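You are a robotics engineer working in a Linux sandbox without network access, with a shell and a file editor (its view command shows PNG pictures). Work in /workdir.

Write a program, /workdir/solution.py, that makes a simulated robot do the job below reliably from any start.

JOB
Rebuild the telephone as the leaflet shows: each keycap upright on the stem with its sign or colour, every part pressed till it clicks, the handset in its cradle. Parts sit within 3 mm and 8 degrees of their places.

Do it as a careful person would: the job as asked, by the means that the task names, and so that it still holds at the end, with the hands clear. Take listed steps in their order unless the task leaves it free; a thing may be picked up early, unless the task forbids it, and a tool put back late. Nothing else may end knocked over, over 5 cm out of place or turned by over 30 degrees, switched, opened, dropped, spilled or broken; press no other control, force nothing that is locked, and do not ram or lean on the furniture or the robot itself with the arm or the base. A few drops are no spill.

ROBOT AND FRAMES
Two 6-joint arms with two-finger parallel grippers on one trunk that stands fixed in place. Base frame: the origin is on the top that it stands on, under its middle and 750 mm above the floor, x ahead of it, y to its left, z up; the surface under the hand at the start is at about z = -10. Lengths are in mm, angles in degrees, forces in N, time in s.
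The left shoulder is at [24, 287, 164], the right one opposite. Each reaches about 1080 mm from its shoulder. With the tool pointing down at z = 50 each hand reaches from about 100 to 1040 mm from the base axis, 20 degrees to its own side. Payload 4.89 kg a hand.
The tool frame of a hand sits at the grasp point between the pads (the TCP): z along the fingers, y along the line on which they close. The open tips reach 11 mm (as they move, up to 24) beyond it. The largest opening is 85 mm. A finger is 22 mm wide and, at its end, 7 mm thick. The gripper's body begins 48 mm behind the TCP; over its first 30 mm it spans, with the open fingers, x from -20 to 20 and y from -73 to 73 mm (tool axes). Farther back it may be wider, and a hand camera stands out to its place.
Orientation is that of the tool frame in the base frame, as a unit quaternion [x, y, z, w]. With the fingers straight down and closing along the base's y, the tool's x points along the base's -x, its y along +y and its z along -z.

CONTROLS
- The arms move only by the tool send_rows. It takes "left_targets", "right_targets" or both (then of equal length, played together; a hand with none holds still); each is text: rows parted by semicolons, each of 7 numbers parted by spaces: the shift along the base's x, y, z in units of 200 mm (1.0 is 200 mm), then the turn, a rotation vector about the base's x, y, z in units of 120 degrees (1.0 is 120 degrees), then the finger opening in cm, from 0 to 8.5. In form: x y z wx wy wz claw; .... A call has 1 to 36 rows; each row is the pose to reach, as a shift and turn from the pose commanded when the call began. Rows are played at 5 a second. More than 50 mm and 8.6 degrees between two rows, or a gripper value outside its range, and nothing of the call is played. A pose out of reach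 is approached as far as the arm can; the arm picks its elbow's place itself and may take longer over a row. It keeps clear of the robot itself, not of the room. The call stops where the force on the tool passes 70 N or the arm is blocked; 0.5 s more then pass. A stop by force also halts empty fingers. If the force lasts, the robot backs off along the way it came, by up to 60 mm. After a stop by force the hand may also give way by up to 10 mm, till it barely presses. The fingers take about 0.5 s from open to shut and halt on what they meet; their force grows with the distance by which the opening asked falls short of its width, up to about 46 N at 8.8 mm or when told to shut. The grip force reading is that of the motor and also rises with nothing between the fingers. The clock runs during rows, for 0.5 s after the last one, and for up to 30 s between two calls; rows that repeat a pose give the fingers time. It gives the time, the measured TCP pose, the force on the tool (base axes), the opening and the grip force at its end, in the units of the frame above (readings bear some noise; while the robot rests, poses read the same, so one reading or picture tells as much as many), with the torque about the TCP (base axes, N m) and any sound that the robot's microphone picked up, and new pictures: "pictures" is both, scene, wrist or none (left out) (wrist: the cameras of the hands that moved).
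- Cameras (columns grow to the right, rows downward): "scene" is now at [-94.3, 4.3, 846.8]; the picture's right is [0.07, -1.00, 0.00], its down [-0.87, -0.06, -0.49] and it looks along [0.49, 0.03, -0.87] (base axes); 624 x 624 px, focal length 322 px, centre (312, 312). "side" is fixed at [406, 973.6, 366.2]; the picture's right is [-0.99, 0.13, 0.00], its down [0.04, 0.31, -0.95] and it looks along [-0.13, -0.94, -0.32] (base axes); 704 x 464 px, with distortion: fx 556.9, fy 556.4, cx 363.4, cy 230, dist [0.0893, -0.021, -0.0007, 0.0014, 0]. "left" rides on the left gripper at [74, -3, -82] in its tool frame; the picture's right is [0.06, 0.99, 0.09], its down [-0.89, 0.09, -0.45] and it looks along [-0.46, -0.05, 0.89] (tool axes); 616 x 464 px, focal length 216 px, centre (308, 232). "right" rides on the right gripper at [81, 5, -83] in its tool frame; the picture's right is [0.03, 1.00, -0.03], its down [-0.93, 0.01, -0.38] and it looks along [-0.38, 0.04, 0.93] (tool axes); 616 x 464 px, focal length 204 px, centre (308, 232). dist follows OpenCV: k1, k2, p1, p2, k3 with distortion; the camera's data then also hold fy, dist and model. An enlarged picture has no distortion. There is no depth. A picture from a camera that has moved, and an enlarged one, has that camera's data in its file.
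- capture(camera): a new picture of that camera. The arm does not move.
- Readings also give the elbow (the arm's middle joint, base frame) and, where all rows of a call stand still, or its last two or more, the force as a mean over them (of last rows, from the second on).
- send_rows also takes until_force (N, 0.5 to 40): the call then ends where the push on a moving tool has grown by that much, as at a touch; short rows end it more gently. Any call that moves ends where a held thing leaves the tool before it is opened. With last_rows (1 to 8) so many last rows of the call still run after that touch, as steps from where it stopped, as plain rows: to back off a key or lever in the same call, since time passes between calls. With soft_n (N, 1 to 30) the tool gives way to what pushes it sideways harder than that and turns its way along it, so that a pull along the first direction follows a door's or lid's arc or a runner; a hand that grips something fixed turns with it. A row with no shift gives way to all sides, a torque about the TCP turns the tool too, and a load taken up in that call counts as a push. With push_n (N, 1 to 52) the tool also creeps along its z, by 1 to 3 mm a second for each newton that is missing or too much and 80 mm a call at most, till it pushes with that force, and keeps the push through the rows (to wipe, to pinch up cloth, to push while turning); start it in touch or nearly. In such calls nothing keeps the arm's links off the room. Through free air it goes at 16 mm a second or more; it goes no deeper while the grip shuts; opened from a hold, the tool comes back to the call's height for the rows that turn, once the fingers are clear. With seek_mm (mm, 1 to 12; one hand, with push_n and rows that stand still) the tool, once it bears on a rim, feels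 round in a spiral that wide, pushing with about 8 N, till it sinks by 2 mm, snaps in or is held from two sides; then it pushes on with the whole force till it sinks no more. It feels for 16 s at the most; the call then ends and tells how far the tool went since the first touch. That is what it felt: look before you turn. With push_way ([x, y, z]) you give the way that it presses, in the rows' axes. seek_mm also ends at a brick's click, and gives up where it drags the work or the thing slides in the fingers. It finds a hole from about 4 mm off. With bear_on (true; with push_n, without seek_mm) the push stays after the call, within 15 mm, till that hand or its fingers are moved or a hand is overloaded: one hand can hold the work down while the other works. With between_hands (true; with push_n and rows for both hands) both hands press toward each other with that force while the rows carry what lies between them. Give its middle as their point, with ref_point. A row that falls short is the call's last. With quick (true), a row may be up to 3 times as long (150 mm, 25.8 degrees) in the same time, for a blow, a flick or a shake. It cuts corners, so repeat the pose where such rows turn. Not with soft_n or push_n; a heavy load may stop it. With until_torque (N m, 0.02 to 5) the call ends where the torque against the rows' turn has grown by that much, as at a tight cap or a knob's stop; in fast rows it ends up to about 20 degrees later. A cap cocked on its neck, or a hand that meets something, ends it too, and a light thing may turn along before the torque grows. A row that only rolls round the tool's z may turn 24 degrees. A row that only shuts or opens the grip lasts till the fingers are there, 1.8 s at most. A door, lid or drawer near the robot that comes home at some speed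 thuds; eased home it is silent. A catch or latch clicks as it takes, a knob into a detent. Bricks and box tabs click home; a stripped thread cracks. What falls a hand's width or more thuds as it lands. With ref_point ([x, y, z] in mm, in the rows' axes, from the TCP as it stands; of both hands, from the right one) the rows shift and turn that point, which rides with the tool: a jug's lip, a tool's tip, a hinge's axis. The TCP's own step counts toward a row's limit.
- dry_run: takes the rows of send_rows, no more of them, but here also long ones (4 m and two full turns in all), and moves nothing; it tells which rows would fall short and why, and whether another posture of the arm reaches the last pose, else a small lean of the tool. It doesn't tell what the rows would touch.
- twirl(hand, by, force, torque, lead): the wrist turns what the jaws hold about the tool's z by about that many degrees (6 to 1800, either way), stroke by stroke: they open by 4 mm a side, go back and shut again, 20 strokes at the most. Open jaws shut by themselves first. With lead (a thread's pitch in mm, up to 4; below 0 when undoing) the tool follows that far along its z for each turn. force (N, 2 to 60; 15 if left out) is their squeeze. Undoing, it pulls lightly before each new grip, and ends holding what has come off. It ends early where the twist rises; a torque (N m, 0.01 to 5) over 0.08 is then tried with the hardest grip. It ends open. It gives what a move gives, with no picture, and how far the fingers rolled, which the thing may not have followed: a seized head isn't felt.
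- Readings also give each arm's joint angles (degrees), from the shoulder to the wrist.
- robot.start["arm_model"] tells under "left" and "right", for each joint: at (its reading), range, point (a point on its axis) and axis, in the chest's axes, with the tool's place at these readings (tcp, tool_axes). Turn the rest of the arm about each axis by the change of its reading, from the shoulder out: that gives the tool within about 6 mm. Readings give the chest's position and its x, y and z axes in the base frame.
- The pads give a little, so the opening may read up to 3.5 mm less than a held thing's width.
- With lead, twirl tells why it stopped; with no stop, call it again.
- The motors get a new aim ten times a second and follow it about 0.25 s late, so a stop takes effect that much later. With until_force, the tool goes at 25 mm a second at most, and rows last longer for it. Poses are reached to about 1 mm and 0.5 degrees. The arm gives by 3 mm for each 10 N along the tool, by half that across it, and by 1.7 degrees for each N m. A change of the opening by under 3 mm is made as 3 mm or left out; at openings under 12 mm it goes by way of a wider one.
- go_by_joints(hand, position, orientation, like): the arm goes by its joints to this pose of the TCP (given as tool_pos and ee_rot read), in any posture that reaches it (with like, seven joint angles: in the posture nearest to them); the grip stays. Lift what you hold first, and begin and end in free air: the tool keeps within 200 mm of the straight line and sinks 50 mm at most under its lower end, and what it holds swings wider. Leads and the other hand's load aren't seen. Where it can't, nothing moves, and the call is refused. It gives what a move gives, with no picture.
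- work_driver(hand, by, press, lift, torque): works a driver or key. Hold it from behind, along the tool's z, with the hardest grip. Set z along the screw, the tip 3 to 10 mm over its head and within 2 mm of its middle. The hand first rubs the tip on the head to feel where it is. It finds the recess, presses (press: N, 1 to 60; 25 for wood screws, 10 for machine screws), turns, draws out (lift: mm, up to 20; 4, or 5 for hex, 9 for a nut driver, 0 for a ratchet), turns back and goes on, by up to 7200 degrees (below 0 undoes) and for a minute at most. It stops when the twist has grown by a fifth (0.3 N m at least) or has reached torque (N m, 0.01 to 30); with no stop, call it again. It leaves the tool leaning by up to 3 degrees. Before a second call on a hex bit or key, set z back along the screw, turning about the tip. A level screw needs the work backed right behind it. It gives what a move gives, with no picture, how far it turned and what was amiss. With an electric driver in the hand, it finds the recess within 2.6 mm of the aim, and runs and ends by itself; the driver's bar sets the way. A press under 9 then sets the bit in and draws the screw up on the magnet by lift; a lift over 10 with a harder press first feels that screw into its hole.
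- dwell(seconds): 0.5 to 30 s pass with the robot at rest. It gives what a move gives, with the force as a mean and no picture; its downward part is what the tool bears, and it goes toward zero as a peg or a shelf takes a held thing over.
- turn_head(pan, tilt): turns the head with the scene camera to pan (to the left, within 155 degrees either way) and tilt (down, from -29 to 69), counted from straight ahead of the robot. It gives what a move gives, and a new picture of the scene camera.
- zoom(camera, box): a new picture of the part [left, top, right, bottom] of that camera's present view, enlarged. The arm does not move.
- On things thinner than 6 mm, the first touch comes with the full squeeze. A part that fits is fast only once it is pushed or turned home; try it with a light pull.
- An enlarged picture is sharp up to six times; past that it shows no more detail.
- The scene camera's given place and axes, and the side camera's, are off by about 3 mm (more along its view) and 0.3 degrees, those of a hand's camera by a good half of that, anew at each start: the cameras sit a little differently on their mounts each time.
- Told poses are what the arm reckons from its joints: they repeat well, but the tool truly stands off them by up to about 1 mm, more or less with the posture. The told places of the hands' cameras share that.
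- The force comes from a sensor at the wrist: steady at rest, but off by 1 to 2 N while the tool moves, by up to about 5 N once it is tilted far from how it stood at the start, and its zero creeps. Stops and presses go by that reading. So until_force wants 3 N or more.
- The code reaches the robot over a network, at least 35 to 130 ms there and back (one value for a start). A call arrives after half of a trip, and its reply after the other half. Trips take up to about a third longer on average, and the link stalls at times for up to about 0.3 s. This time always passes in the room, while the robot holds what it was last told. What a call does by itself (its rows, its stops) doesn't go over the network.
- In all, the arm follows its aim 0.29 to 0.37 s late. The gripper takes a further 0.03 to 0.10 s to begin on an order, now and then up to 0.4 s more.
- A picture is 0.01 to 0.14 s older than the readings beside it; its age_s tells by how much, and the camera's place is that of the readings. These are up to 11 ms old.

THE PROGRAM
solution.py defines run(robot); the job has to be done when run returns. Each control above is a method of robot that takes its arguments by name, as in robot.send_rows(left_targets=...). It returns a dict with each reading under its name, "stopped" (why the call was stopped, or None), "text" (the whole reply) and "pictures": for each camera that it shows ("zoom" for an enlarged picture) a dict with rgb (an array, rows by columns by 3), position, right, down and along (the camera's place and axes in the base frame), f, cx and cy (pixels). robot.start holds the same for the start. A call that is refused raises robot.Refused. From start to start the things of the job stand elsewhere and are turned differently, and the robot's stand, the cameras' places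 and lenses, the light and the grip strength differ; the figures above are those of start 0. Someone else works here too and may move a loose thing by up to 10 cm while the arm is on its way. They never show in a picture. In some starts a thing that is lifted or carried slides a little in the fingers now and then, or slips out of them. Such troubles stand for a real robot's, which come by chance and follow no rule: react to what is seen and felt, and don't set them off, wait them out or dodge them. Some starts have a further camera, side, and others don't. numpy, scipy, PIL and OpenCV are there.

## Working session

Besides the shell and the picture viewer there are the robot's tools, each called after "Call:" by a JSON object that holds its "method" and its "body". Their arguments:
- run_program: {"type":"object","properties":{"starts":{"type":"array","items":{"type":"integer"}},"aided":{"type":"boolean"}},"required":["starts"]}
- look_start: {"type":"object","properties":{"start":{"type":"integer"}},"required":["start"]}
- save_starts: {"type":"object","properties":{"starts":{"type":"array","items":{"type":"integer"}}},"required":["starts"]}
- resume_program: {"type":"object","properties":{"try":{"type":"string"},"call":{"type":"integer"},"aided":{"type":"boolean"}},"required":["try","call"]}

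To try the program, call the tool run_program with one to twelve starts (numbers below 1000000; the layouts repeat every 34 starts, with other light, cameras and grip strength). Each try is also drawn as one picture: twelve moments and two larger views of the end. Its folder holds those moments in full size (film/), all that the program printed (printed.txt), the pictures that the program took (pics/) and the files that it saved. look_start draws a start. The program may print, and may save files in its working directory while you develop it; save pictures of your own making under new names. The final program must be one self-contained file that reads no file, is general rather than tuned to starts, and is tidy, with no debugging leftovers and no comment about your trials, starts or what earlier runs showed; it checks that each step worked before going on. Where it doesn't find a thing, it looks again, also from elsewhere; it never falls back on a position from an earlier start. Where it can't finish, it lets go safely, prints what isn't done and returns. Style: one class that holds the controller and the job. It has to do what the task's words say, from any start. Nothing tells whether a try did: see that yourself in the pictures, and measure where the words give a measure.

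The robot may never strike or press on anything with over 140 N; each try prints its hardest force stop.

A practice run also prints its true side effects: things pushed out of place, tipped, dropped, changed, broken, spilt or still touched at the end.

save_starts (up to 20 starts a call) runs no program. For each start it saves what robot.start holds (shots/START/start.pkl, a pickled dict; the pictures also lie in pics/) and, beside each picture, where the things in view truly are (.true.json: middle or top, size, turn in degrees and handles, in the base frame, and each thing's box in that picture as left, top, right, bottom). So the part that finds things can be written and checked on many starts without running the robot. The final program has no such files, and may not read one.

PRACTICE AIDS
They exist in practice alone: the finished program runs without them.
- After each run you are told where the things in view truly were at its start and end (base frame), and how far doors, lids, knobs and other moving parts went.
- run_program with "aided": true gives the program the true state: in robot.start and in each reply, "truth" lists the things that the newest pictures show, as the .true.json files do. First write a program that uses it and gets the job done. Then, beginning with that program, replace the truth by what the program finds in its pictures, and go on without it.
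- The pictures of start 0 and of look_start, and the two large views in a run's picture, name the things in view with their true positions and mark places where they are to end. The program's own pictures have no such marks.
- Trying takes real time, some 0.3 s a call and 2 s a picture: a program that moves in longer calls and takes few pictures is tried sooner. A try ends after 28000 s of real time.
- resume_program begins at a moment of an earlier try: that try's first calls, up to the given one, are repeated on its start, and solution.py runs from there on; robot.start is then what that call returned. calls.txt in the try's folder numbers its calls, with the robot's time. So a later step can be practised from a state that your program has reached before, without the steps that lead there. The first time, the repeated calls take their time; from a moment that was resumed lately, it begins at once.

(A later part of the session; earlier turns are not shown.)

```bash
cd /workdir && cat src/e_finding.py
```

```text
# ---------------------------------------------------------------------------------- finding things

def table_tone(view, level):
    """The table's tone in this camera: it is the bluest large surface in front of the robot."""
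    rgb = rectify(view, flat(300, 0, level), (400, 700), 0.25).reshape(-1, 3)
    seen = tones(rgb[rgb.max(axis=1) > 40])
    return np.median(seen[abs(seen[:, 0] - np.percentile(seen[:, 0], 25)) < 0.06], axis=0)


def chart_of(view, table, centre, size):
    """A level map at 1 pixel per mm, with a mask for each family of colours."""
    rgb = rectify(view, flat(*centre), size, 1)
    seen = cv2.erode(np.uint8(rgb.any(axis=2)), np.ones((5, 5))) > 0
    tone = tones(cv2.GaussianBlur(rgb, (0, 0), 1)) - np.float32(table)
    coarse, ground = tone[4::8, 4::8], 0
    for dimmest in (0.9, 0.5, 0.35):
        bare = (norm(coarse[..., :2]) < 0.12) & (abs(coarse - ground)[..., 2] < dimmest)
        bare = cv2.erode(np.float32(bare), np.ones((3, 3)))
        ground = (cv2.GaussianBlur(coarse * bare[..., None], (0, 0), 7)
                  / (cv2.GaussianBlur(bare, (0, 0), 7)[..., None] + 1e-4))
    warmth, greenness, lightness = np.moveaxis(tone - cv2.resize(ground, size), 2, 0)
    rules = {"warm": warmth > 0.75, "green": greenness > 0.24, "blue": warmth < -0.33,
             "table": (np.hypot(warmth, greenness) < 0.11) & (lightness > -0.55),
             "other": warmth < 0, "dark": lightness < -0.3, "neutral": seen}
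    family = np.argmax(list(rules.values()), axis=0)
    masks = {name: seen & (family == index) for index, name in enumerate(rules)}
    origin = np.array(centre) + ((1 - size[0]) / 2, (size[1] - 1) / 2, 0)
    return SimpleNamespace(masks=masks, origin=origin, eye=view.pose[:3, 3])


def chart_points(chart, pixels, rise=0.0):
    """Base-frame points of map pixels that show something this far above the map's level."""
    points = chart.origin + np.reshape(pixels, (-1, 2)) @ np.array([[1, 0, 0], [0, -1, 0]])
    return points + (chart.eye - points) * rise / (chart.eye[2] - chart.origin[2])


def patches(chart, family, rise, areas, thinnest=5, bridged=5):
    """Patches of a colour family, largest first, each with the pose and sides of the rectangle
    round it.  The pose's x lies along the longer side."""
    mask = np.uint8(chart.masks[family])
    for operation, width in ((cv2.MORPH_CLOSE, bridged), (cv2.MORPH_OPEN, thinnest)):
        disc = cv2.getStructuringElement(cv2.MORPH_ELLIPSE, (width, width))
        mask = cv2.morphologyEx(mask, operation, disc)
    contours = cv2.findContours(mask, cv2.RETR_LIST, cv2.CHAIN_APPROX_SIMPLE)[0]
    found = []
    for contour in sorted(contours, key=cv2.contourArea, reverse=True):
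        if areas[0] < -cv2.contourArea(contour, oriented=True) < areas[1]:
            border = np.float32(chart_points(chart, contour, rise)[:, :2])
            centre, sides, yaw = cv2.minAreaRect(border)
            pose = flat(*centre, chart.origin[2] + rise, yaw + 90 * (sides[1] > sides[0]))
            found.append(SimpleNamespace(pose=pose, sides=sorted(sides)[::-1], border=border))
    return found


def find_table(chart):
    """Pose of the middle of the table's far edge, with x pointing away, and the table's width."""
    border = patches(chart, "table", 0, (1e4, np.inf), 15)[0].border
    ahead = border[border[:, 0] > 240]
    yaws = np.arange(-25, 25, 0.25)
    across = [ahead @ flat(yaw=yaw)[:2, 1] for yaw in yaws]
    pose = flat(0, 0, chart.origin[2], yaws[np.ptp(across, axis=1).argmin()])
    along, across = (ahead @ pose[:2, :2]).T
    return pose @ flat(along.max(), (across.min() + across.max()) / 2), np.ptp(across)


def find_leaflet(chart):
    """Pose of the middle of the leaflet's lower edge, with x pointing behind it, and its width."""
    border = patches(chart, "neutral", 0, (2e3, np.inf), 3, 3)[0].border
    corners = cv2.approxPolyDP(cv2.convexHull(border), 10, True)[:, 0]
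    sides = [(first, second) for first, second in zip(corners, np.roll(corners, 1, axis=0))
             if abs(first[1] - second[1]) > 200]
    right, left = sorted(min(sides, key=lambda side: side[0][0] + side[1][0]), key=lambda end: end[1])
    dx, dy = left - right
    return flat(*(left + right) / 2, chart.origin[2], np.degrees(np.arctan2(-dx, dy))), np.hypot(dx, dy)


def find_phone(view, chart, mark, contrast, likely_scale):
    """Pose and scale of the telephone, from the patch that looks most like its mark."""
    sides, centre = np.ptp(mark, axis=0)[:2], mark.mean(axis=0)
    family, area = "green" if contrast is GREENER else "neutral", sides.prod()
    deck = np.array([(x, y, 0) for x in range(-125, 60, 20) for y in range(-90, 100, 20)])
    guesses = []
    rise = likely_scale * (DECK_HEIGHT + centre[2])
    for patch in patches(chart, family, rise, (0.4 * area, 1.6 * area), bridged=7):
        scale = patch.sides[0] / sides.max()
        for yaw in (0, 180) if sides[0] > sides[1] else (90, -90):
            pose = patch.pose @ flat(yaw=yaw) @ frame(-scale * centre)
            pose, share = fit_outline(view, [scale * mark], pose, contrast, (6, 3, 1.5))
            columns, rows, _ = ((apply(pose, scale * deck) - chart.origin) * (1, -1, 0)).T
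            bare = ndimage.map_coordinates(chart.masks["table"], (rows, columns), order=0).mean()
            if bare < 0.1 and 0.85 < scale < 1.15:
                guesses.append((share - bare, pose, scale))
    if not guesses:
        raise LookupError("the telephone is not in sight")
    return max(guesses, key=lambda guess: guess[0])[1:]


def keep_within(chart, corners, keep=True):
    """Blank the map outside (or inside) a convex figure."""
    inside = np.zeros(chart.masks["table"].shape, np.uint8)
    cv2.fillConvexPoly(inside, np.int32((corners - chart.origin)[:, :2] * (1, -1)), 1)
    for mask in chart.masks.values():
        mask &= inside == keep


def read_pads(view, table, phone, scale):
    """The colour round each stem of the coloured row."""
    colours = []
    for pad in PADS:
        patch = rectify(view, phone @ frame(scale * np.array(pad)), (14 * scale, 10 * scale), 3)
        hues = (tones(patch) - table).reshape(-1, 1, 3)[..., :2]
        votes = np.bincount(norm(hues - list(HUES.values())).argmin(axis=1), minlength=len(HUES))
        colours.append(max(WORDS, key=lambda colour: votes[list(HUES).index(colour)]))
    return colours


def strokes(rgb, density, light):
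    """How far thin light (or dark) strokes stand out whatever the shade, and the ground behind them."""
    grey = cv2.GaussianBlur(rgb[..., :3 if light else 2].mean(axis=2), (0, 0), 0.6) + 4
    ground = cv2.morphologyEx(grey, cv2.MORPH_OPEN if light else cv2.MORPH_CLOSE,
                              np.ones((int(2.4 * density) * 2 + 1,) * 2))
    return abs(grey / ground - 1), ground


def match_sign(view, keys, pose, reach, yaws, density):
    """For each key, the best correlation of its lettering near a pose, and the key's pose there."""
    scale, height = keys[0].scale, keys[0].height
    blur = np.hypot(0.45 / density_at(view, pose[:3, 3]), 0.65 / density)
    stamps = [cv2.resize(cv2.GaussianBlur(LETTERING[key.name], (0, 0), 5 * blur), None,
                         fx=density / 5, fy=density / 5, interpolation=cv2.INTER_AREA) for key in keys]
    lights = [key.colour not in ("neutral", "yellow") for key in keys]
    margin = int(reach * density)
    size = (np.array(stamps[0].shape[::-1]) + 2 * margin) * scale / density
    best = [(-1.0, pose)] * len(keys)
    for yaw in yaws:
        top = rectify(view, pose @ flat(0, 0, height, yaw), size, density / scale)
        inks = {light: strokes(top, density, light)[0] for light in set(lights)}
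        for index, (stamp, light) in enumerate(zip(stamps, lights)):
            score, place = summit(cv2.matchTemplate(inks[light], stamp, cv2.TM_CCOEFF_NORMED))
            if score > best[index][0]:
                down, right = (place - margin) * scale / density
                best[index] = score, pose @ flat(yaw=yaw) @ flat(right, -down)
    return best


def summit(scores):
    """Height and place of a table's maximum, between its entries."""
    row, column = np.add(np.unravel_index(scores[1:-1, 1:-1].argmax(), np.subtract(scores.shape, 2)), 1)
    lines = np.array([scores[row - 1:row + 2, column], scores[row, column - 1:column + 2]])
    slope = (lines[:, 2] - lines[:, 0]) / 2
    offset = np.clip(slope / np.maximum(lines @ (-1, 2, -1), 1e-6), -0.5, 0.5)
    return scores[row, column] + slope @ offset / 2, offset + (row, column)


def blotchiness(view, key, pose):
    """How far the ground round a key's lettering is from one evenly lit face."""
    top = rectify(view, raised(pose, key.height), (14.4 * key.scale, 10.4 * key.scale), 2.5 / key.scale)
    ink, ground = strokes(top, 2.5, key.colour not in ("neutral", "yellow"))
    slopes = np.column_stack([np.ones(ground.size), *np.indices(ground.shape).reshape(2, -1)])
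    lightness = np.log(ground).ravel()
    return np.std(lightness - slopes @ np.linalg.lstsq(slopes, lightness)[0]) + max(0.3 - ink.max(), 0)


def read_key(view, keys, pose, reach):
    """Which of these keys stands upright near a pose: its name, its pose and the certainty."""
    rough = sorted(zip(keys, match_sign(view, keys, pose, reach, range(0, 360, 10), 2.5)),
                   key=lambda match: -match[1][0])
    readings = []
    for key, (_, rough_pose) in rough[:3]:
        middle = (np.array(ndimage.center_of_mass(LETTERING[key.name])) - (25.5, 35.5)) * key.scale / 5
        pivot = flat(middle[1], -middle[0])
        for turn in range(0, 360, 72 if key.name == "*" else 180):
            place = rough_pose @ pivot @ flat(yaw=turn) @ inverse(pivot)
            (_, place), = match_sign(view, [key], place, 1.2, range(-6, 7, 2), 5)
            (score, place), = match_sign(view, [key], place, 0.6, np.arange(-1, 1.1, 0.5), 5)
            readings.append((key.name, place, score - 2 * max(blotchiness(view, key, place) - 0.04, 0)))
    return max(readings, key=lambda reading: reading[2])


def fit_label(view, pose, scale, reaches):
    """The face plate's pose from the white label on its bar."""
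    return fit_outline(view, [scale * LABEL], pose, LIGHTER, reaches)


def fit_part(view, part, pose, reach):
    """Pose of an unlettered part that lies within reach of a guess, and the certainty."""
    reaches = [step for step in (12, 12, 6, 6, 3, 3) if step <= reach]
    if part.colour != "dark":
        pose, share = fit_outline(view, part.solids, pose, WARMER, [*reaches, 1.5, 0.8],
                                  (0, 1) if part.name == "knob" else (0, 1, 5))
        return pose, share ** 0.5
    pose, share = fit_outline(view, part.solids, pose, BLACKER, reaches)
    if part.name == "face plate":
        pose, label_share = fit_label(view, pose, part.scale, (3, 1.5, 0.8))
        share = min(1.4 * share, label_share)
    return pose, share ** 0.3


def examine(view, parts, family, pose):
    """Name, pose and certainty of the small part of this colour family near a pose."""
    keys = [parts[name] for name in LETTERING if FAMILIES[parts[name].colour] == family]
    readings = [read_key(view, keys, pose, 8)]
    blank = parts.get({"warm": "knob", "neutral": "hook cap"}.get(family))
    if blank and readings[0][2] < SURE:
        readings += [(blank.name, *fit_part(view, blank, pose @ flat(yaw=yaw), 6))
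                     for yaw in (90, 60, 120)]
    return max(readings, key=lambda reading: reading[2])


def match_shape(chart, part):
    """Rough pose of a large dark part: where its outline is dark within and bare table without."""
    dark, bare = (cv2.resize(np.float32(chart.masks[colour]), None, fx=0.25, fy=0.25,
                             interpolation=cv2.INTER_AREA) for colour in ("dark", "table"))
    best, place = -1.0, None
    for yaw in range(0, 180, 6):
        shape = np.zeros((61, 61), np.float32)
        for solid in part.solids:
            corners = apply(flat(yaw=yaw), solid)[:, :2] * (4, -4) + 480
            cv2.fillConvexPoly(shape, cv2.convexHull(np.int32(corners)), 1, shift=4)
        ring = cv2.dilate(shape, np.ones((9, 9))) - cv2.dilate(shape, np.ones((5, 5)))
        within, without = (cv2.filter2D(mask, -1, kernel / kernel.sum(), borderType=cv2.BORDER_CONSTANT)
                           for mask, kernel in ((dark, shape), (bare, ring)))
        score, (row, column) = summit(within ** 4 * without)
        if score > best:
            x, y, _ = chart_points(chart, (4 * column + 1.5, 4 * row + 1.5), 0.6 * part.height)[0]
            best, place = score, flat(x, y, chart.origin[2], yaw)
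    return place


def calibrate(views, phone, scale, first):
    """Make several views of the circuit board agree; only the first camera may set scale and height.

    Returns the correction of the camera's pose, the telephone's pose and the scale.
    """
    board, found, pose = [scale * BOARD], [], phone
    for view in views:
        pose, _ = fit_outline(view, board, pose, GREENER, (12, 12, 6), (0, 1, 2, 5))
        leaning, share = fit_outline(view, board, pose, GREENER, (3, 1.5, 1), range(6))
        if share < 0.7:
            raise LookupError("the telephone is not where it was")
        found.append(find_edges(view, board, leaning, GREENER, 1))
    spread = [2, 2, 2, 0.15, 0.15, 0.15, 20, 20, 5] + ([20, 5] if first else [0.02, 0.005])

    def unpack(x):
        return frame(x[:3], x[3:6]), nudge(phone, (0, 1, 5, 2), x[6:10]), scale * (1 + x[10] / 100)

    def misses(x):
        fix, place, size = unpack(x)
        return np.concatenate([x / spread] + [
            edge_misses(SimpleNamespace(lens=view.lens, pose=view.pose @ fix), edges, place, size / scale)
            for view, edges in zip(views, found)])

    solution = least_squares(misses, np.zeros(11), loss="soft_l1")
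    if np.percentile(abs(solution.fun), 90) > 3:
        raise RuntimeError("the views of the telephone disagree")
    return unpack(solution.x)
```

```bash
cd /workdir && cat src/f_arms.py
```

```text
# ---------------------------------------------------------------------------------- the arms
# A stance is (heading, reach, height of the tool, pitch, tilt, roll).  Each entry belongs to one
# or two joints, so a straight line between two stances is a move that the arm can follow.
# The arms are modelled as balls (x, y, z, radius), everything else as rounded blocks.

SIDES = {"left": 1, "right": -1}
UPPER_ARM, FOREARM, WRIST_LINK, WRIST_OFFSET, HAND_LENGTH, FINGERTIP = 425, 392, 100, 134, 242, 23.6
DOWN = frame(turn=(0, 180, 0))
PARKED = {hand: flat(-74, 175 * side, 705, -90 * side) @ DOWN for hand, side in SIDES.items()}
STIFFNESS = 2.9
ROW_SHIFT, ROW_TURN = 45, 8.3
STANCE_SPEEDS = np.array([22, 220, 220, 35, 35, 40])
DETOURS = (-50, -300, -100, 0, 0, 0), (50, 300, 400, 0, 0, 0)


def shoulder(hand):
    return np.array([60.0, 420 * SIDES[hand], 164])


def stances_of(hand, poses):
    poses = np.reshape(poses, (-1, 4, 4))
    x, y, _ = (poses[:, :3, 3] - HAND_LENGTH * poses[:, :3, 2] - shoulder(hand)).T
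    reach = np.sqrt(np.maximum(x * x + y * y - WRIST_OFFSET ** 2, 1))
    heading = np.arctan2(y, x) + SIDES[hand] * np.arctan2(WRIST_OFFSET, reach)
    wrist = (Rotation.from_euler("z", -heading[:, None])
             * Rotation.from_matrix((poses @ DOWN)[:, :3, :3]))
    return np.column_stack([np.degrees(heading), reach, poses[:, 2, 3],
                            wrist.as_euler("YXZ", degrees=True)])


def poses_of(hand, stances):
    swing = Rotation.from_euler("z", stances[:, :1], degrees=True)
    poses = np.tile(np.eye(4), (len(stances), 1, 1))
    poses[:, :3, :3] = (swing * Rotation.from_euler("YXZ", stances[:, 3:], degrees=True)).as_matrix()
    poses = poses @ DOWN
    wrist = swing.apply(stances[:, 1:2] * (1, 0, 0) - (0, WRIST_OFFSET * SIDES[hand], 0))
    poses[:, :3, 3] = shoulder(hand) + wrist + HAND_LENGTH * poses[:, :3, 2]
    poses[:, 2, 3] = stances[:, 2]
    return poses


def hand_balls(opening):
    """Fingers, gripper body and camera, in the tool's frame."""
    half = opening / 2
    finger = [(x, half + 3.8, z, 3.9) for x in (-7.5, 0, 7.5) for z in (20, 13, 6, -1)]
    finger += [(x, half + out, z, radius) for x in (-9, 9)
               for out, z, radius in ((9, -14, 10), (22, -27, 13), (34, -46, 16))]
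    finger += [(0, 52, -68, 23), (0, 22, -62, 26), (-42, 14, -98, 22), (78, 14, -100, 28)]
    body = [(0, 0, z, 42) for z in (-105, -135, -165, -200, -235, -262)]
    return np.vstack([finger, np.multiply(finger, (1, -1, 1, 1)), body])


def arm_balls(hand, stances, carried):
    """Balls of the upper arm, the forearm and what the tool carries; and the joints' reserve."""
    poses = poses_of(hand, stances)
    pitch = np.radians(stances[:, 3])
    wrist = stances[:, 1] + 1j * (poses[:, 2, 3] - HAND_LENGTH * poses[:, 2, 2] - shoulder(hand)[2])
    cuff = wrist - WRIST_LINK * np.exp(-1j * pitch)
    span = abs(cuff)
    cosine = (UPPER_ARM ** 2 + span ** 2 - FOREARM ** 2) / (2 * UPPER_ARM * span)
    elbow = UPPER_ARM * cuff / span * np.exp(1j * np.arccos(np.clip(cosine, -1, 1)))

    def link(start, start_offset, end, end_offset, radius, count):
        upright = np.linspace(start, end, count, axis=1)
        inward = SIDES[hand] * np.linspace(start_offset, end_offset, count)
        level = (upright.real - 1j * inward) * np.exp(1j * np.radians(stances[:, :1]))
        return (np.stack([level.real, level.imag, upright.imag, np.zeros(level.shape)], axis=2)
                + (*shoulder(hand), radius))

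    upper = link(0 * elbow, 138, elbow, 138, 66, 8)
    lower = np.hstack([link(elbow, 70, elbow, 10, 66, 2), link(elbow, 7, cuff, 7, 52, 9),
                       link(cuff, 50, cuff, WRIST_OFFSET, 50, 3),
                       link(cuff, WRIST_OFFSET, wrist, WRIST_OFFSET, 48, 3)])
    tool = np.tile(carried, (len(poses), 1, 1))
    tool[..., :3] = carried[:, :3] @ poses[:, :3, :3].transpose(0, 2, 1) + poses[:, None, :3, 3]
    reserve = np.min([800 - span, span - 140, stances[:, 1] - 60, 171 - abs(stances[:, 5]),
                      165 - abs(stances[:, 0])], axis=0)
    return upper, lower, tool, reserve


def block(pose, corners, margin):
    """The block that holds these corners, grown by a margin."""
    low, high = np.min(corners, axis=0), np.max(corners, axis=0)
    return inverse(pose @ frame((low + high) / 2)), (high - low) / 2, margin


def robot_blocks():
    """The two feet of the arms, and the post with its bracket, pole and head."""
    level = flat()
    feet = [block(frame(shoulder(hand) * (1, 1, 0)), [(0, 0, 42), (0, 0, top)], radius)
            for hand in SIDES for top, radius in ((42, 100), (205, 72))]
    return feet + [block(level, [(0, 0, -20), (0, 0, 22)], 54),
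                   block(level, [(-34, -34, 0), (34, 34, 88)], 8),
                   block(level, [(-75, -27, 88), (72, 27, 108)], 3),
                   block(frame((-3, 0, 108), (0, -11.9, 0)), [(0, 0, 0), (0, 0, 720)], 32),
                   block(frame((-3, 0, 108), (0, -11.9, 0)), [(0, 0, 220), (0, 0, 400)], 46),
                   block(frame((-130, 0, 860)), [(0, 0, 0)], 75)]


def distance_to(blocks, points):
    nearest = np.full(np.shape(points)[:-1], np.inf)
    for into, half, margin in blocks:
        beyond = abs(apply(into, points)) - half
        distance = norm(np.maximum(beyond, 0)) + np.minimum(beyond.max(axis=-1), 0)
        nearest = np.minimum(nearest, distance - margin)
    return nearest


def clearance(hand, stances, carried, blocks):
    """For each stance, the least room between the arm and the blocks, itself or its limits."""
    upper, lower, tool, reserve = arm_balls(hand, stances, carried)
    balls = np.hstack([upper[:, 3:], lower, tool])
    outer = (distance_to(blocks, balls[..., :3]) - balls[..., 3]).min(axis=1)
    own = norm(tool[:, :, None, :3] - upper[:, None, :, :3]) - tool[..., 3:] - upper[:, None, :, 3]
    return np.min([outer, own.min(axis=(1, 2)) - 15, reserve], axis=0)


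def duration(first, second):
    """Roughly the seconds that the move between two stances takes."""
    return norm((first - second) / STANCE_SPEEDS)


def sweep(hand, start, end):
    """Stances from one to another, each within a row's length of the one before."""
    poses = poses_of(hand, np.linspace(start, end, 21))
    shift = norm(np.diff(poses[:, :3, 3], axis=0)).max() / ROW_SHIFT
    turn = norm(turn_of(inverse(poses[:-1]) @ poses[1:])).max() / ROW_TURN
    return np.linspace(start, end, int(20 * max(shift, turn)) + 2)[1:]


def line(start, end, step=ROW_SHIFT):
    """Poses on the straight way from one to another."""
    shift, turn = end[:3, 3] - start[:3, 3], turn_of(inverse(start) @ end)
    count = int(max(norm(shift) / step, norm(turn) / ROW_TURN)) + 1
    return [frame(shift * share) @ start @ frame(turn=turn * share)
            for share in np.arange(1, count + 1) / count]


def route(start, goal, room):
    """A short chain of stances from start to goal on which room(stances) stays positive.

    Two random trees grow toward each other.  Near an end that lacks room, the way may lack as much.
    """
    ends = np.array([start, goal])
    lacks = 2 - room(ends)
    random = np.random.default_rng(0)

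    def advance(first, second):
        way = np.linspace(first, second, int(12 * duration(first, second)) + 3)
        excused = lacks - 15 * np.maximum(duration(way[:, None], ends) - 0.5, 0)
        blocked = room(way) + excused.max(axis=1, initial=0) < 0
        return way[blocked.argmax() * 3 // 4] if blocked.any() else second

    def is_free(*stances):
        return all(advance(first, second) is second for first, second in itertools.pairwise(stances))

    def tightened(chain):
        for pull in (1, 1, 0.5, 0.5, 0.25, 1):
            for index in range(len(chain) - 2, 0, -1):
                before, corner, after = chain[index - 1:index + 2]
                instead = [] if pull == 1 else [corner + pull * ((before + after) / 2 - corner)]
                if is_free(before, *instead, after):
                    chain[index:index + 1] = instead
        return chain

    if is_free(start, goal):
        return [start, goal]
    trees = [[start]], [[goal]]
    for count in range(1500):
        shares = np.clip(random.uniform(-0.4, 1.4, 3), 0, 1)[[0, 0, 0, 1, 1, 2]]
        target = start + shares * (goal - start) + random.uniform(*DETOURS) * random.uniform()
        for tree in trees[::1 if count % 2 else -1]:
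            chain = tree[duration(np.array([branch[-1] for branch in tree]), target).argmin()]
            target = advance(chain[-1], target)
            tree.append(chain + [target])
        forward, backward = (tree[-1] for tree in trees)
        if forward[-1] is backward[-1]:
            return tightened(forward + backward[-2::-1])
    raise RuntimeError("there is no free way")


def grip_pose(hold, yaw, lean, shift=0):
    """The tool's pose on a part.  It leans about the line on which the fingers close."""
    sine, cosine = abs(np.sin(np.radians(lean))), np.cos(np.radians(lean))
    pivot = hold + max(11 * sine - 2, 0) + 10 * cosine
    return flat(0, 0, pivot, yaw) @ frame((shift, 0, 0), (0, lean, 0)) @ DOWN @ flat(z=10 - FINGERTIP)


def vantages(point, distance, leans, ahead=50):
    """Tool poses all round from which the hand's camera sees a point clear of the fingers."""
    return np.array([flat(*point, yaw) @ frame(turn=(0, lean, 0)) @ DOWN @ flat(-ahead, 0, -distance)
                     for yaw in range(0, 360, 15) for lean in leans])
```

```bash
cd /workdir && sed -n 1,300p src/g_job.py
```

```text
# ---------------------------------------------------------------------------------- the job

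CRUISE = 64
GAPE = 9
RELEASE = 4
BERTH = 12
REGRIP = 35
PATIENCE = 4


class Rebuilder:
    """Holds the controller and the job.  A step that did not work raises RuntimeError."""

    def __init__(self, robot):
        self.robot = robot
        self.mishaps = LookupError, RuntimeError, robot.Refused
        self.reading = dict(robot.start)
        self.sounds = ""
        self.hand = "left"
        self.aims = {hand: self.tool(hand) for hand in SIDES}
        self.openings = dict.fromkeys(SIDES, 85.0)
        self.cameras = {hand: view_of(robot.start["pictures"][hand]) for hand in SIDES}
        self.mounts = {hand: inverse(self.tool(hand)) @ self.cameras[hand].pose for hand in SIDES}
        self.corrections = {}
        self.table_tones = {}
        self.level = -5.0
        self.scale = 1.0
        self.table = self.leaflet = self.phone = self.pad_colours = self.parts = self.held = None
        self.loose = {}
        self.seated = {}
        self.bad_stances = []
        self.setbacks = Counter()
        self.map_in_doubt = True

    # ------------------------------------------------------------------------------ moving

    def tool(self, hand=None):
        hand = hand or self.hand
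        turn = Rotation.from_quat(self.reading[f"{hand}_ee_rot"]).as_rotvec(degrees=True)
        return frame(self.reading[f"{hand}_tool_pos"], turn)

    @property
    def aim(self):
        return self.aims[self.hand]

    @property
    def width(self):
        return self.reading[f"{self.hand}_gripper_width"]

    @property
    def upward_force(self):
        return self.reading[f"{self.hand}_wrist_force"][2]

    def height_over(self, pose):
        return self.tool()[2, 3] - pose[2, 3]

    def send(self, poses, opening=None, **options):
        """Play poses as rows.  Returns whether a touch that was asked for ended them."""
        if opening is not None:
            self.openings[self.hand] = opening
        far_round = max(gap(self.aim, pose)[1] for pose in poses) > 170
        for chunk in itertools.batched(poses, 20 if far_round else 36):
            rows = [[*(pose[:3, 3] - self.aim[:3, 3]) / 200, *turn_of(pose @ inverse(self.aim)) / 120,
                     self.openings[self.hand] / 10] for pose in chunk]
            text = ";".join(" ".join(f"{number:.5f}" for number in row) for row in rows)
            reply = self.robot.send_rows(**{f"{self.hand}_targets": text}, **options)
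            self.reading.update(reply)
            self.sounds += f" {reply.get('heard') or ''}"
            self.aims[self.hand] = self.tool() if reply["stopped"] else chunk[-1]
            if self.held and self.width < 4:
                self.held = None
                raise LookupError("it has slipped out of the fingers")
            if reply["stopped"] and options:
                return True
            if reply["stopped"]:
                raise RuntimeError(reply["stopped"])
        return False

    def go(self, poses, opening=None):
        """Move through free air, come to rest, and check that the tool has arrived."""
        self.send([*poses, poses[-1], poses[-1]], opening)
        distance, angle = gap(self.tool(), self.aim)
        if distance > 3 or angle > 2:
            self.shun(self.aim)
            self.aims[self.hand] = self.tool()
            raise RuntimeError("the arm fell short")
        error = inverse(self.aim) @ self.tool()
        self.aims[self.hand] = self.aim @ frame(error[:3, 3] / 3, turn_of(error) / 3)

    def travel(self, goal, opening=None):
        """Go to a pose above the work, on a way that keeps clear of everything."""
        lowest = self.level + CRUISE - 12 - BERTH + (self.held.part.sag if self.held else 0)
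        blocks = self.surroundings(self.hand) + [block(flat(), [(-2e3,) * 3, (2e3, 2e3, lowest)], 0)]
        carried = hand_balls(self.width if opening is None else opening)
        if self.held:
            rim = apply(inverse(self.held.grip), footprint(self.held.part))
            carried = np.vstack([carried, np.column_stack([rim, np.full(len(rim), 4)])])
        start, end = stances_of(self.hand, [self.aim, goal])
        chain = route(start, end, lambda stances: clearance(self.hand, stances, carried, blocks) - BERTH)
        stances = np.vstack([sweep(self.hand, *leg) for leg in itertools.pairwise(chain)])
        self.go(poses_of(self.hand, stances), opening)

    def rise(self, height):
        self.send(line(self.aim, raised(self.aim, height), 25))

    def set_fingers(self, opening):
        self.send([self.aim] * 2, opening)

    def park(self):
        """Stand the arm upright over its foot, out of the head camera's view."""
        if gap(self.aim, PARKED[self.hand])[0] > 5:
            self.travel(PARKED[self.hand], 20)

    def take_hand(self, hand):
        if hand != self.hand:
            self.park()
            self.hand = hand

    # ------------------------------------------------------------------------------ obstacles

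    def surroundings(self, hand):
        """What stands tall round an arm: the rest of the robot, the leaflet and the walls."""
        other, = set(SIDES) - {hand}
        stance = stances_of(other, PARKED[other] if self.table else self.aims[other])
        upper, lower, tool, _ = arm_balls(other, stance, np.array(
            [(0.0, 0, -10, 60), (20, 0, -90, 100), (0, 0, -200, 70)]))
        blocks = robot_blocks() + [block(frame(ball[:3]), [(0, 0, 0)], ball[3] + 15)
                                   for ball in (*upper[0], *lower[0, ::2], *tool[0])]
        if self.table:
            edge, width = self.table
            blocks += [block(edge, [(15, -2e3, 0), (2e3, 2e3, 2e3)], 0),
                       block(edge, [(-2e3, -width / 2 - 10, 0), (0, -2e3, 2e3)], 0)]
            edge, width = self.leaflet
            blocks += [block(edge @ frame(turn=(0, 26, 0)), [(0, -width / 2, 0), (20, width / 2, 345)], 5),
                       block(edge, [(0, -width / 2, 0), (200, width / 2, 2)], 0)]
        return blocks

    def work_blocks(self, apart_from):
        """The table, the telephone and all parts but one."""
        blocks = [block(flat(), [(-2e3,) * 3, (2e3, 2e3, self.level)], 0)]
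        blocks += [block(self.phone, self.scale * solid, 1.5) for solid in (BODY, *RIMS)]
        placed = [(name, pose, 2.5) for name, pose in self.loose.items()]
        placed += [(name, self.phone @ seat, 0.3) for name, seat in self.seated.items()]
        return blocks + [block(pose, solid, margin) for name, pose, margin in placed
                         if name != apart_from for solid in self.parts[name].solids]

    # ------------------------------------------------------------------------------ looking

    def picture(self, camera, box):
        reply = self.robot.zoom(camera=camera, box=[float(side) for side in box])
        view = view_of(reply["pictures"]["zoom"])
        view.pose = view.pose @ self.corrections.get(camera, flat())
        return view

    def close_up(self, point, span):
        """The hand camera's picture of about this many mm round a point."""
        whole = self.cameras[self.hand]
        whole.pose = self.tool() @ self.mounts[self.hand]
        size = np.array(whole.rgb.shape[1::-1])
        half = size / 2 * np.clip(span * density_at(whole, point) / size[1], 1 / 6, 1)
        middle = np.clip(project(whole, point), half, size - half)
        return self.picture(self.hand, [*middle - half, *middle + half])

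    def panorama(self, camera, factor, rows):
        """Enlarged pictures of some rows of a camera's view, joined into one."""
        size = np.tile(self.cameras[camera].rgb.shape[1::-1], 2) / factor
        tiles = [[self.picture(camera, size * (column, row, column + 1, row + 1))
                  for column in range(factor)] for row in rows]
        view = tiles[0][0]
        view.rgb = np.vstack([np.hstack([tile.rgb for tile in row]) for row in tiles])
        return view

    def phone_mark(self):
        """The flat figure by which the telephone is measured, and the tone that sets it off."""
        if "face plate" in self.seated:
            return LABEL + self.seated["face plate"][:3, 3] / self.scale, LIGHTER
        return BOARD, GREENER

    def calibrate_hand_camera(self):
        """Look at the telephone from several sides, heights and leans, and make the views agree."""
        centre = apply(self.phone, self.scale * BOARD.mean(axis=0))
        blocks = self.surroundings(self.hand) + self.work_blocks(None)
        views = []
        for roll, distance, lean in ((-80, 250, 0), (-80, 105, 0), (0, 115, -25), (80, 105, 0)):
            poses = vantages(centre, distance, [lean])
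            stances = stances_of(self.hand, poses)
            cramped = np.maximum(10 - clearance(self.hand, stances, hand_balls(32), blocks), 0)
            self.travel(poses[(abs(stances[:, 5] - roll) + 100 * cramped).argmin()], 32)
            if not views:
                self.table_tones[self.hand] = table_tone(self.close_up(centre, np.inf), self.level)
            views.append(self.close_up(centre, 240))
        first, rough = not self.corrections, self.phone
        self.corrections[self.hand], self.phone, self.scale = calibrate(views, rough, self.scale, first)
        if first:
            self.level = self.phone[2, 3] - self.scale * DECK_HEIGHT
            self.parts = catalogue(self.scale, self.pad_colours)
            self.calibrate_head_camera(rough)

    def calibrate_head_camera(self, rough_phone):
        """Shift the head camera, and what it has seen, so that it shows the telephone where it is."""
        view = self.cameras["scene"]

        def seen_at(pose, z):
            return onto_level(view, project(view, pose[:3, 3]), z)[0]

        def amended(pose):
            return flat(*seen_at(pose, self.level) + shift, yaw_of(pose))

        shift = self.phone[:3, 3] - seen_at(rough_phone, self.phone[2, 3])
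        self.corrections["scene"] = frame(shift @ view.pose[:3, :3])
        self.loose = {name: amended(pose) for name, pose in self.loose.items()}
        self.leaflet = amended(self.leaflet[0]), self.leaflet[1]

    def track_phone(self, part):
        """Measure the telephone anew, by the mark that is nearest to a part's seat."""
        if part.stem is None:
            (mark, contrast), freedoms = self.phone_mark(), (0, 1, 5)
        else:
            mark, contrast, freedoms = part.stem + part.seats[0][:3, 3] / self.scale, LIGHTER, (0, 1)
        view = self.close_up(apply(self.phone, self.scale * mark.mean(axis=0)),
                             1.5 * norm(np.ptp(mark, axis=0)))
        pose, share = fit_outline(view, [self.scale * mark], self.phone, contrast, (5, 3, 1.5, 1), freedoms)
        if share < 0.4:
            raise LookupError("the telephone is not where it was")
        self.phone = pose

    def survey(self):
        """Map the table with the head camera."""
        self.park()
        view = self.panorama("scene", 6, (1.5, 2.5, 3.5))
        table = table_tone(view, self.level)
        chart = chart_of(view, table, (380, 0, self.level), (1000, 1800))
        self.table = self.table or find_table(chart)
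        self.crop(chart)
        self.leaflet = self.leaflet or find_leaflet(chart)
        self.crop(chart)
        self.phone, scale = find_phone(view, chart, *self.phone_mark(), self.scale)
        if not self.parts:
            self.scale, self.pad_colours = scale, read_pads(view, table, self.phone, scale)
            self.parts = catalogue(self.scale, self.pad_colours)
        self.loose = self.find_parts(view, chart)

    def crop(self, chart):
        """Leave only the table top in a map, without what the leaflet covers."""
        edge, width = self.table
        keep_within(chart, apply(edge, rectangle(850, width - 10, 0, -430)))
        if self.leaflet:
            edge, width = self.leaflet
            face = apply(edge @ frame(turn=(0, -62, 0)), rectangle(345, width + 4, 0, 170))
            rays = face - chart.eye
            keep_within(chart, chart.eye + rays * (self.level - chart.eye[2]) / np.minimum(rays[:, 2:], -30), False)

    def find_parts(self, view, chart):
        """Poses of the loose parts that a picture shows, on the table or on the telephone."""
        deck = [block(self.phone, self.scale * BODY, 0)]

        def under(patch):
            on_deck = onto_level(view, project(view, patch.pose[:3, 3]), self.phone[2, 3] + 10)[0]
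            top = on_deck if distance_to(deck, on_deck - (0, 0, 15)) < 0 else patch.pose[:3, 3]
            return flat(*top - (0, 0, 10), yaw_of(patch.pose))

        readings = [examine(view, self.parts, family, under(patch)) for family in set(FAMILIES.values())
                    for patch in patches(chart, family, 10, (70, 1300), bridged=3 if family == "neutral" else 5)
                    if patch.sides[0] < 45]
        guesses = [("face plate", under(patch) @ flat(yaw=yaw)) for yaw in (0, 180)
                   for patch in patches(chart, "neutral", 10, (400, 1300), bridged=7) if patch.sides[0] > 50]
        guesses.append(("handset", match_shape(chart, self.parts["handset"])))
        readings += [(name, *fit_part(view, self.parts[name], pose, 12)) for name, pose in guesses]
        return {name: pose for name, pose, certainty in sorted(readings, key=lambda entry: entry[2])
                if certainty > SURE and name not in self.seated}

    def search(self, name):
        """Look for a part with the hand cameras, first where the robot hides the table from its head."""
        edge, width = self.leaflet
        hidden = [(80, 0), (190, -570), (190, 570), (10, 90), (10, -90)]
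        hidden += [apply(edge, (40, side * (width / 2 + 50), 0))[:2] for side in (-1, 1)]
        for x, y in hidden + list(itertools.product((220, 440), (-400, -130, 130, 400))):
            point = np.array([x, y, self.level])
            poses = vantages(point, 150, (10, 30), ahead=25)
            outlooks = []
            for hand in SIDES:
                blocks, stances = self.surroundings(hand), stances_of(hand, poses)
                room = clearance(hand, stances, hand_balls(32), blocks + self.work_blocks(None))
                sight = distance_to(blocks, (point + (poses @ self.mounts[hand])[:, :3, 3]) / 2)
                costs = self.effort(hand, stances) - np.minimum(sight, 50)
                outlooks += [(cost, hand, pose) for cost, pose in zip(costs[room > 5], poses[room > 5])]
            if not outlooks:
                continue
            _, hand, pose = min(outlooks, key=lambda outlook: outlook[0])
            self.take_hand(hand)
            self.travel(pose, 32)
            view = self.panorama(hand, 3, (0, 1))
            chart = chart_of(view, self.table_tones[hand], (x, y, self.level), (480, 480))
            self.crop(chart)
            self.loose.update(self.find_parts(view, chart))
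            if name in self.loose:
                return
        raise LookupError("it is nowhere to be seen")
```

```bash
cd /workdir && sed -n 300,600p src/g_job.py
```

```text
    def measure(self, part, pose, reach):
        """Name and pose of what the hand camera shows where a part should be."""
        view = self.close_up(apply(pose, (0, 0, part.height)), 1.2 * np.ptp(footprint(part)) + 2 * reach)
        if part.name in LETTERING:
            alike = [self.parts[name] for name in LETTERING if self.parts[name].colour == part.colour]
            name, pose, certainty = read_key(view, alike, pose, reach)
        else:
            name, (pose, certainty) = part.name, fit_part(view, part, pose, reach)
        if certainty < SURE:
            raise LookupError("it is not where it was")
        return name, pose

    def seen_grip(self):
        """The tool's pose on the held part, as its lettering or label shows it."""
        part, pose = self.held.part, self.tool() @ inverse(self.held.grip)
        top, certainty = apply(pose, (0, 0, part.height)), 1.0
        if part.name in LETTERING:
            (certainty, pose), = match_sign(self.close_up(top, 0), [part], pose, 4, np.arange(-2, 2.1, 0.5), 5)
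        elif part.name == "face plate":
            pose, certainty = fit_label(self.close_up(top, 100), pose, self.scale, (4, 1.5, 0.8))
        if certainty < 0.65:
            raise RuntimeError("it has slid in the fingers")
        return inverse(pose) @ self.tool()

    # ------------------------------------------------------------------------------ choosing grips

    def effort(self, hand, stances):
        """Roughly the seconds it takes to bring a hand to these stances."""
        return duration(stances, stances_of(hand, self.aims[hand])) + 8 * (hand != self.hand)

    def shun(self, pose):
        """Note a tool pose at which a step did not work, so that another is tried next."""
        self.bad_stances.append((self.hand, stances_of(self.hand, pose)))

    def hindrance(self, hand, poses, opening, part, lift=raised):
        """A cost for each tool pose: nothing in the open, infinite where the hand does not fit."""
        stances, carried = stances_of(hand, poses), hand_balls(opening)
        way_in = stances_of(hand, [lift(poses, height) for height in (0, CRUISE / 2, CRUISE)])
        room = clearance(hand, way_in, carried, self.surroundings(hand)).reshape(3, -1).min(axis=0)
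        fits = (room > 0) & (clearance(hand, stances, carried, self.work_blocks(part.name)) > 0)
        failures = sum(duration(stances, bad) < 0.35 for owner, bad in self.bad_stances if owner == hand)
        return np.where(fits, np.maximum(20 - room, 0) + 20 * failures, np.inf)

    def best_grip(self, part, pose):
        """The handiest grip on a part, with the seat that it can reach (None: only a regrip helps)."""
        best, lift = SimpleNamespace(cost=np.inf, seat=None), raised if part.sag else backed
        for (reluctance, yaws, width, shift), hand in itertools.product(part.grips, SIDES):
            if best.cost < reluctance:
                break
            yaws, leans = np.array(list(itertools.product(yaws, range(-45, 61, 15)))).T
            grips = np.array([grip_pose(part.hold, *angles, shift) for angles in zip(yaws, leans)])
            taking = stances_of(hand, pose @ grips)
            costs = (reluctance + 0.8 * abs(leans) + self.effort(hand, taking)
                     + self.hindrance(hand, pose @ grips, width + GAPE, part, lift))
            goals = np.array([self.phone @ seat @ grips for seat in part.seats])
            onward = (self.hindrance(hand, goals, width + RELEASE, part).reshape(goals.shape[:2])
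                      + duration(taking, stances_of(hand, goals).reshape(len(goals), -1, 6)))
            direct = (onward.min(axis=0) < REGRIP) & (abs(leans) <= 30) & (reluctance < MAKESHIFT)
            costs += np.where(direct, onward.min(axis=0), REGRIP)
            index = costs.argmin()
            if costs[index] < best.cost:
                best = SimpleNamespace(
                    part=part, hand=hand, grip=grips[index], width=width, lift=lift, cost=costs[index],
                    play=1.8 if reluctance < MAKESHIFT else width / 2,
                    seat=part.seats[onward[:, index].argmin()] if direct[index] else None)
        return best

    # ------------------------------------------------------------------------------ handling

    def approach(self, part):
        """Bring a hand over a part and measure it from there.  Returns the grip to take."""
        measured = False
        for _ in range(8):
            if part.name not in self.loose:
                self.search(part.name)
            pose = self.resting(self.loose[part.name])
            choice = self.best_grip(part, pose)
            if choice.cost == np.inf:
                raise RuntimeError("no hand can get at it")
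            above = choice.lift(pose @ choice.grip, CRUISE)
            distance, angle = gap(above, self.aim)
            if measured and choice.hand == self.hand and distance < 25 and angle < 12:
                return choice
            self.take_hand(choice.hand)
            self.travel(above, choice.width + GAPE)
            name, pose = self.measure(part, pose, 14)
            measured = name == part.name
            del self.loose[part.name]
            if name in self.loose:
                self.loose[part.name] = self.loose[name]
            self.loose[name] = pose
        raise LookupError("it cannot be made out")

    def resting(self, pose):
        """The same pose at the height of the table or of the deck, whichever is nearer."""
        drops = pose[2, 3] - np.array([self.level, self.phone[2, 3]])
        return raised(pose, -min(drops, key=abs))

    def pick(self, choice):
        """Close the fingers on a part, measure it between them and lift it."""
        goal = self.loose[choice.part.name] @ choice.grip
        above = choice.lift(goal, 45)
        self.go(line(self.aim, above) + line(above, goal, 16), choice.width + GAPE)
        self.set_fingers(0)
        if abs(self.width - choice.width) > choice.play:
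            self.shun(goal)
            self.set_fingers(choice.width + GAPE)
            raise LookupError("the fingers did not close on it squarely")
        self.held, choice.width = choice, self.width
        del self.loose[choice.part.name]
        choice.grip = choice.grip @ frame((inverse(goal) @ self.tool())[:3, 3] * (1, 0, 1))
        if choice.seat is not None:
            choice.grip = self.seen_grip()
        self.send(line(self.aim, choice.lift(self.aim, CRUISE + choice.part.sag), 25))

    def press(self, force):
        """Push down until a click or this force, then take the load off.  Returns whether it clicked."""
        zero = self.upward_force - STIFFNESS * self.height_over(self.aim)
        for _ in range(4):
            missing = force - (self.upward_force - zero)
            if "snap" in self.sounds or missing < 4:
                break
            self.send(line(self.aim, raised(self.aim, -missing / STIFFNESS), 3))
        self.send(line(self.aim, raised(self.aim, self.height_over(self.aim) - 0.5)))
        return "snap" in self.sounds

    def let_go(self):
        self.held = None
        self.set_fingers(self.width + RELEASE)

    def insert(self):
        """Carry the held part to its seat, push it home and let go."""
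        part, seat, grip = self.held.part, self.held.seat, self.held.grip
        height = CRUISE + part.sag - self.scale * DECK_HEIGHT
        aside = flat(*-part.aside * grip[:2, 0])
        self.travel(raised(self.phone @ seat @ aside @ grip, height))
        if gap(self.seen_grip(), grip)[0] > 0.8 or abs(self.width - self.held.width) > 1.2:
            raise RuntimeError("it has slid in the fingers")
        self.track_phone(part)
        goal = self.phone @ seat @ grip
        if part.aside:
            self.travel(raised(goal, height))
        self.sounds = ""
        above = raised(goal, height - 8)
        self.send(line(self.aim, above) + line(above, raised(goal, 1), 5), until_force=5)
        clicked = self.height_over(goal) < 15 and self.press(30)
        if not clicked and self.height_over(goal) > 3:
            self.shun(goal)
            raise RuntimeError("it does not slip onto its seat")
        self.let_go()
        self.rise(max(height, part.height + 15))
        if not clicked or "pop" in self.sounds:
            self.press_from_above(part, seat)
        self.seated[part.name] = seat

    def press_from_above(self, part, seat):
        """Feel with the shut fingers that a part lies on its seat, and press harder than a grip can."""
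        poses = self.phone @ seat @ [grip_pose(part.height, yaw, 0) for yaw in range(0, 360, 90)]
        costs = (self.hindrance(self.hand, poses, 0, part)
                 + self.effort(self.hand, stances_of(self.hand, poses)))
        goal = poses[costs.argmin()]
        self.travel(raised(goal, 25), 0)
        self.sounds = ""
        self.send(line(self.aim, raised(goal, -5), 4), until_force=6)
        clicks = part.name != "handset"
        home = abs(self.height_over(goal)) < (4 if clicks else 2) and (not clicks or self.press(56))
        self.rise(25)
        if not home:
            raise LookupError("it is not home")

    def set_down(self):
        """Put the held part on a free place of the table, where it is handy to take again."""
        part, grip = self.held.part, self.held.grip
        places = np.array([flat(x, y, self.level, yaw) for x in range(140, 600, 30)
                           for y in range(-540, 541, 30) for yaw in range(0, 360, 45)])
        blocks = self.surroundings(self.hand) + self.work_blocks(part.name)[1:]
        stances = stances_of(self.hand, places @ grip)
        for place in places[self.effort(self.hand, stances).argsort()]:
            if (distance_to(blocks, apply(place, footprint(part))).min() > 22
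                    and self.hindrance(self.hand, place @ grip, self.held.width + GAPE, part)[0] < 10
                    and self.best_grip(part, place).seat is not None):
                break
        else:
            raise RuntimeError("there is no room to put it down")
        self.travel(raised(place @ grip, CRUISE + part.sag))
        self.go(line(self.aim, raised(place @ grip, 14 + part.sag), 25))
        self.send(line(self.aim, raised(place @ grip, -1), 3), until_force=12 if part.sag else 5)
        self.let_go()
        self.loose[part.name] = place
        self.rise(CRUISE)

    def free_hand(self):
        """Lift the hand clear of the work, and put down what it holds."""
        short = self.level + CRUISE + FINGERTIP - self.aim[2, 3]
        if short > 0:
            self.rise(short + 5)
        if self.held:
            self.set_down()

    def take_stock(self):
        """Look at everything if in doubt, and calibrate what is not calibrated yet."""
        if "scene" not in self.cameras:
            self.clear_view()
        if self.map_in_doubt:
            self.survey()
            self.map_in_doubt = False
        for hand in sorted(SIDES, key=lambda hand: -SIDES[hand] * self.phone[1, 3]):
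            if hand not in self.corrections:
                self.take_hand(hand)
                self.calibrate_hand_camera()

    def mount(self, name):
        """Bring one part from wherever it lies to its seat."""
        for _ in range(3):
            self.pick(self.approach(self.parts[name]))
            if self.held.seat is not None:
                return self.insert()
            self.set_down()
        raise RuntimeError("no grip on it reaches its seat")

    def clear_view(self):
        """Draw both hands back over the leaflet's top, stand the arms up and look down."""
        for self.hand in SIDES:
            x, _, z = self.aim[:3, 3]
            self.go(line(self.aim, flat(min(480 - x, 0), 0, max(400 - z, 0)) @ self.aim), 20)
        for self.hand in SIDES:
            self.park()
        self.cameras["scene"] = view_of(self.robot.turn_head(pan=0, tilt=66)["pictures"]["scene"])

    def next_part(self, names):
        """Of the parts of one step, the handiest; one that keeps failing has to wait."""
        def cost(name):
            if name not in self.loose:
                return np.inf
            return self.best_grip(self.parts[name], self.resting(self.loose[name])).cost

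        return min(names, key=lambda name: (self.setbacks[name] // 3, cost(name)))

    def work(self):
        """Mount the parts step by step, and take stock anew after each setback."""
        name = "telephone"
        for step in STEPS:
            while missing := [part for part in step if part not in self.seated]:
                try:
                    self.free_hand()
                    self.take_stock()
                    name = self.next_part(missing)
                    self.mount(name)
                    self.bad_stances.clear()
                except self.mishaps as mishap:
                    print(f"{name}: {mishap}")
                    self.map_in_doubt |= isinstance(mishap, LookupError)
                    self.setbacks[name] += 1
                    if self.setbacks[name] > PATIENCE:
                        return

    def rebuild(self):
        """Do the job, leave both arms standing clear with empty hands, and report."""
        self.work()
        for action in (self.free_hand, self.park):
            try:
                action()
            except self.mishaps as mishap:
                print(f"{self.hand} arm: {mishap}")
        missing = [name for step in STEPS for name in step if name not in self.seated]
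        print(f"Not mounted: {', '.join(missing)}." if missing else "The telephone is rebuilt.")


def run(robot):
    Rebuilder(robot).rebuild()
```

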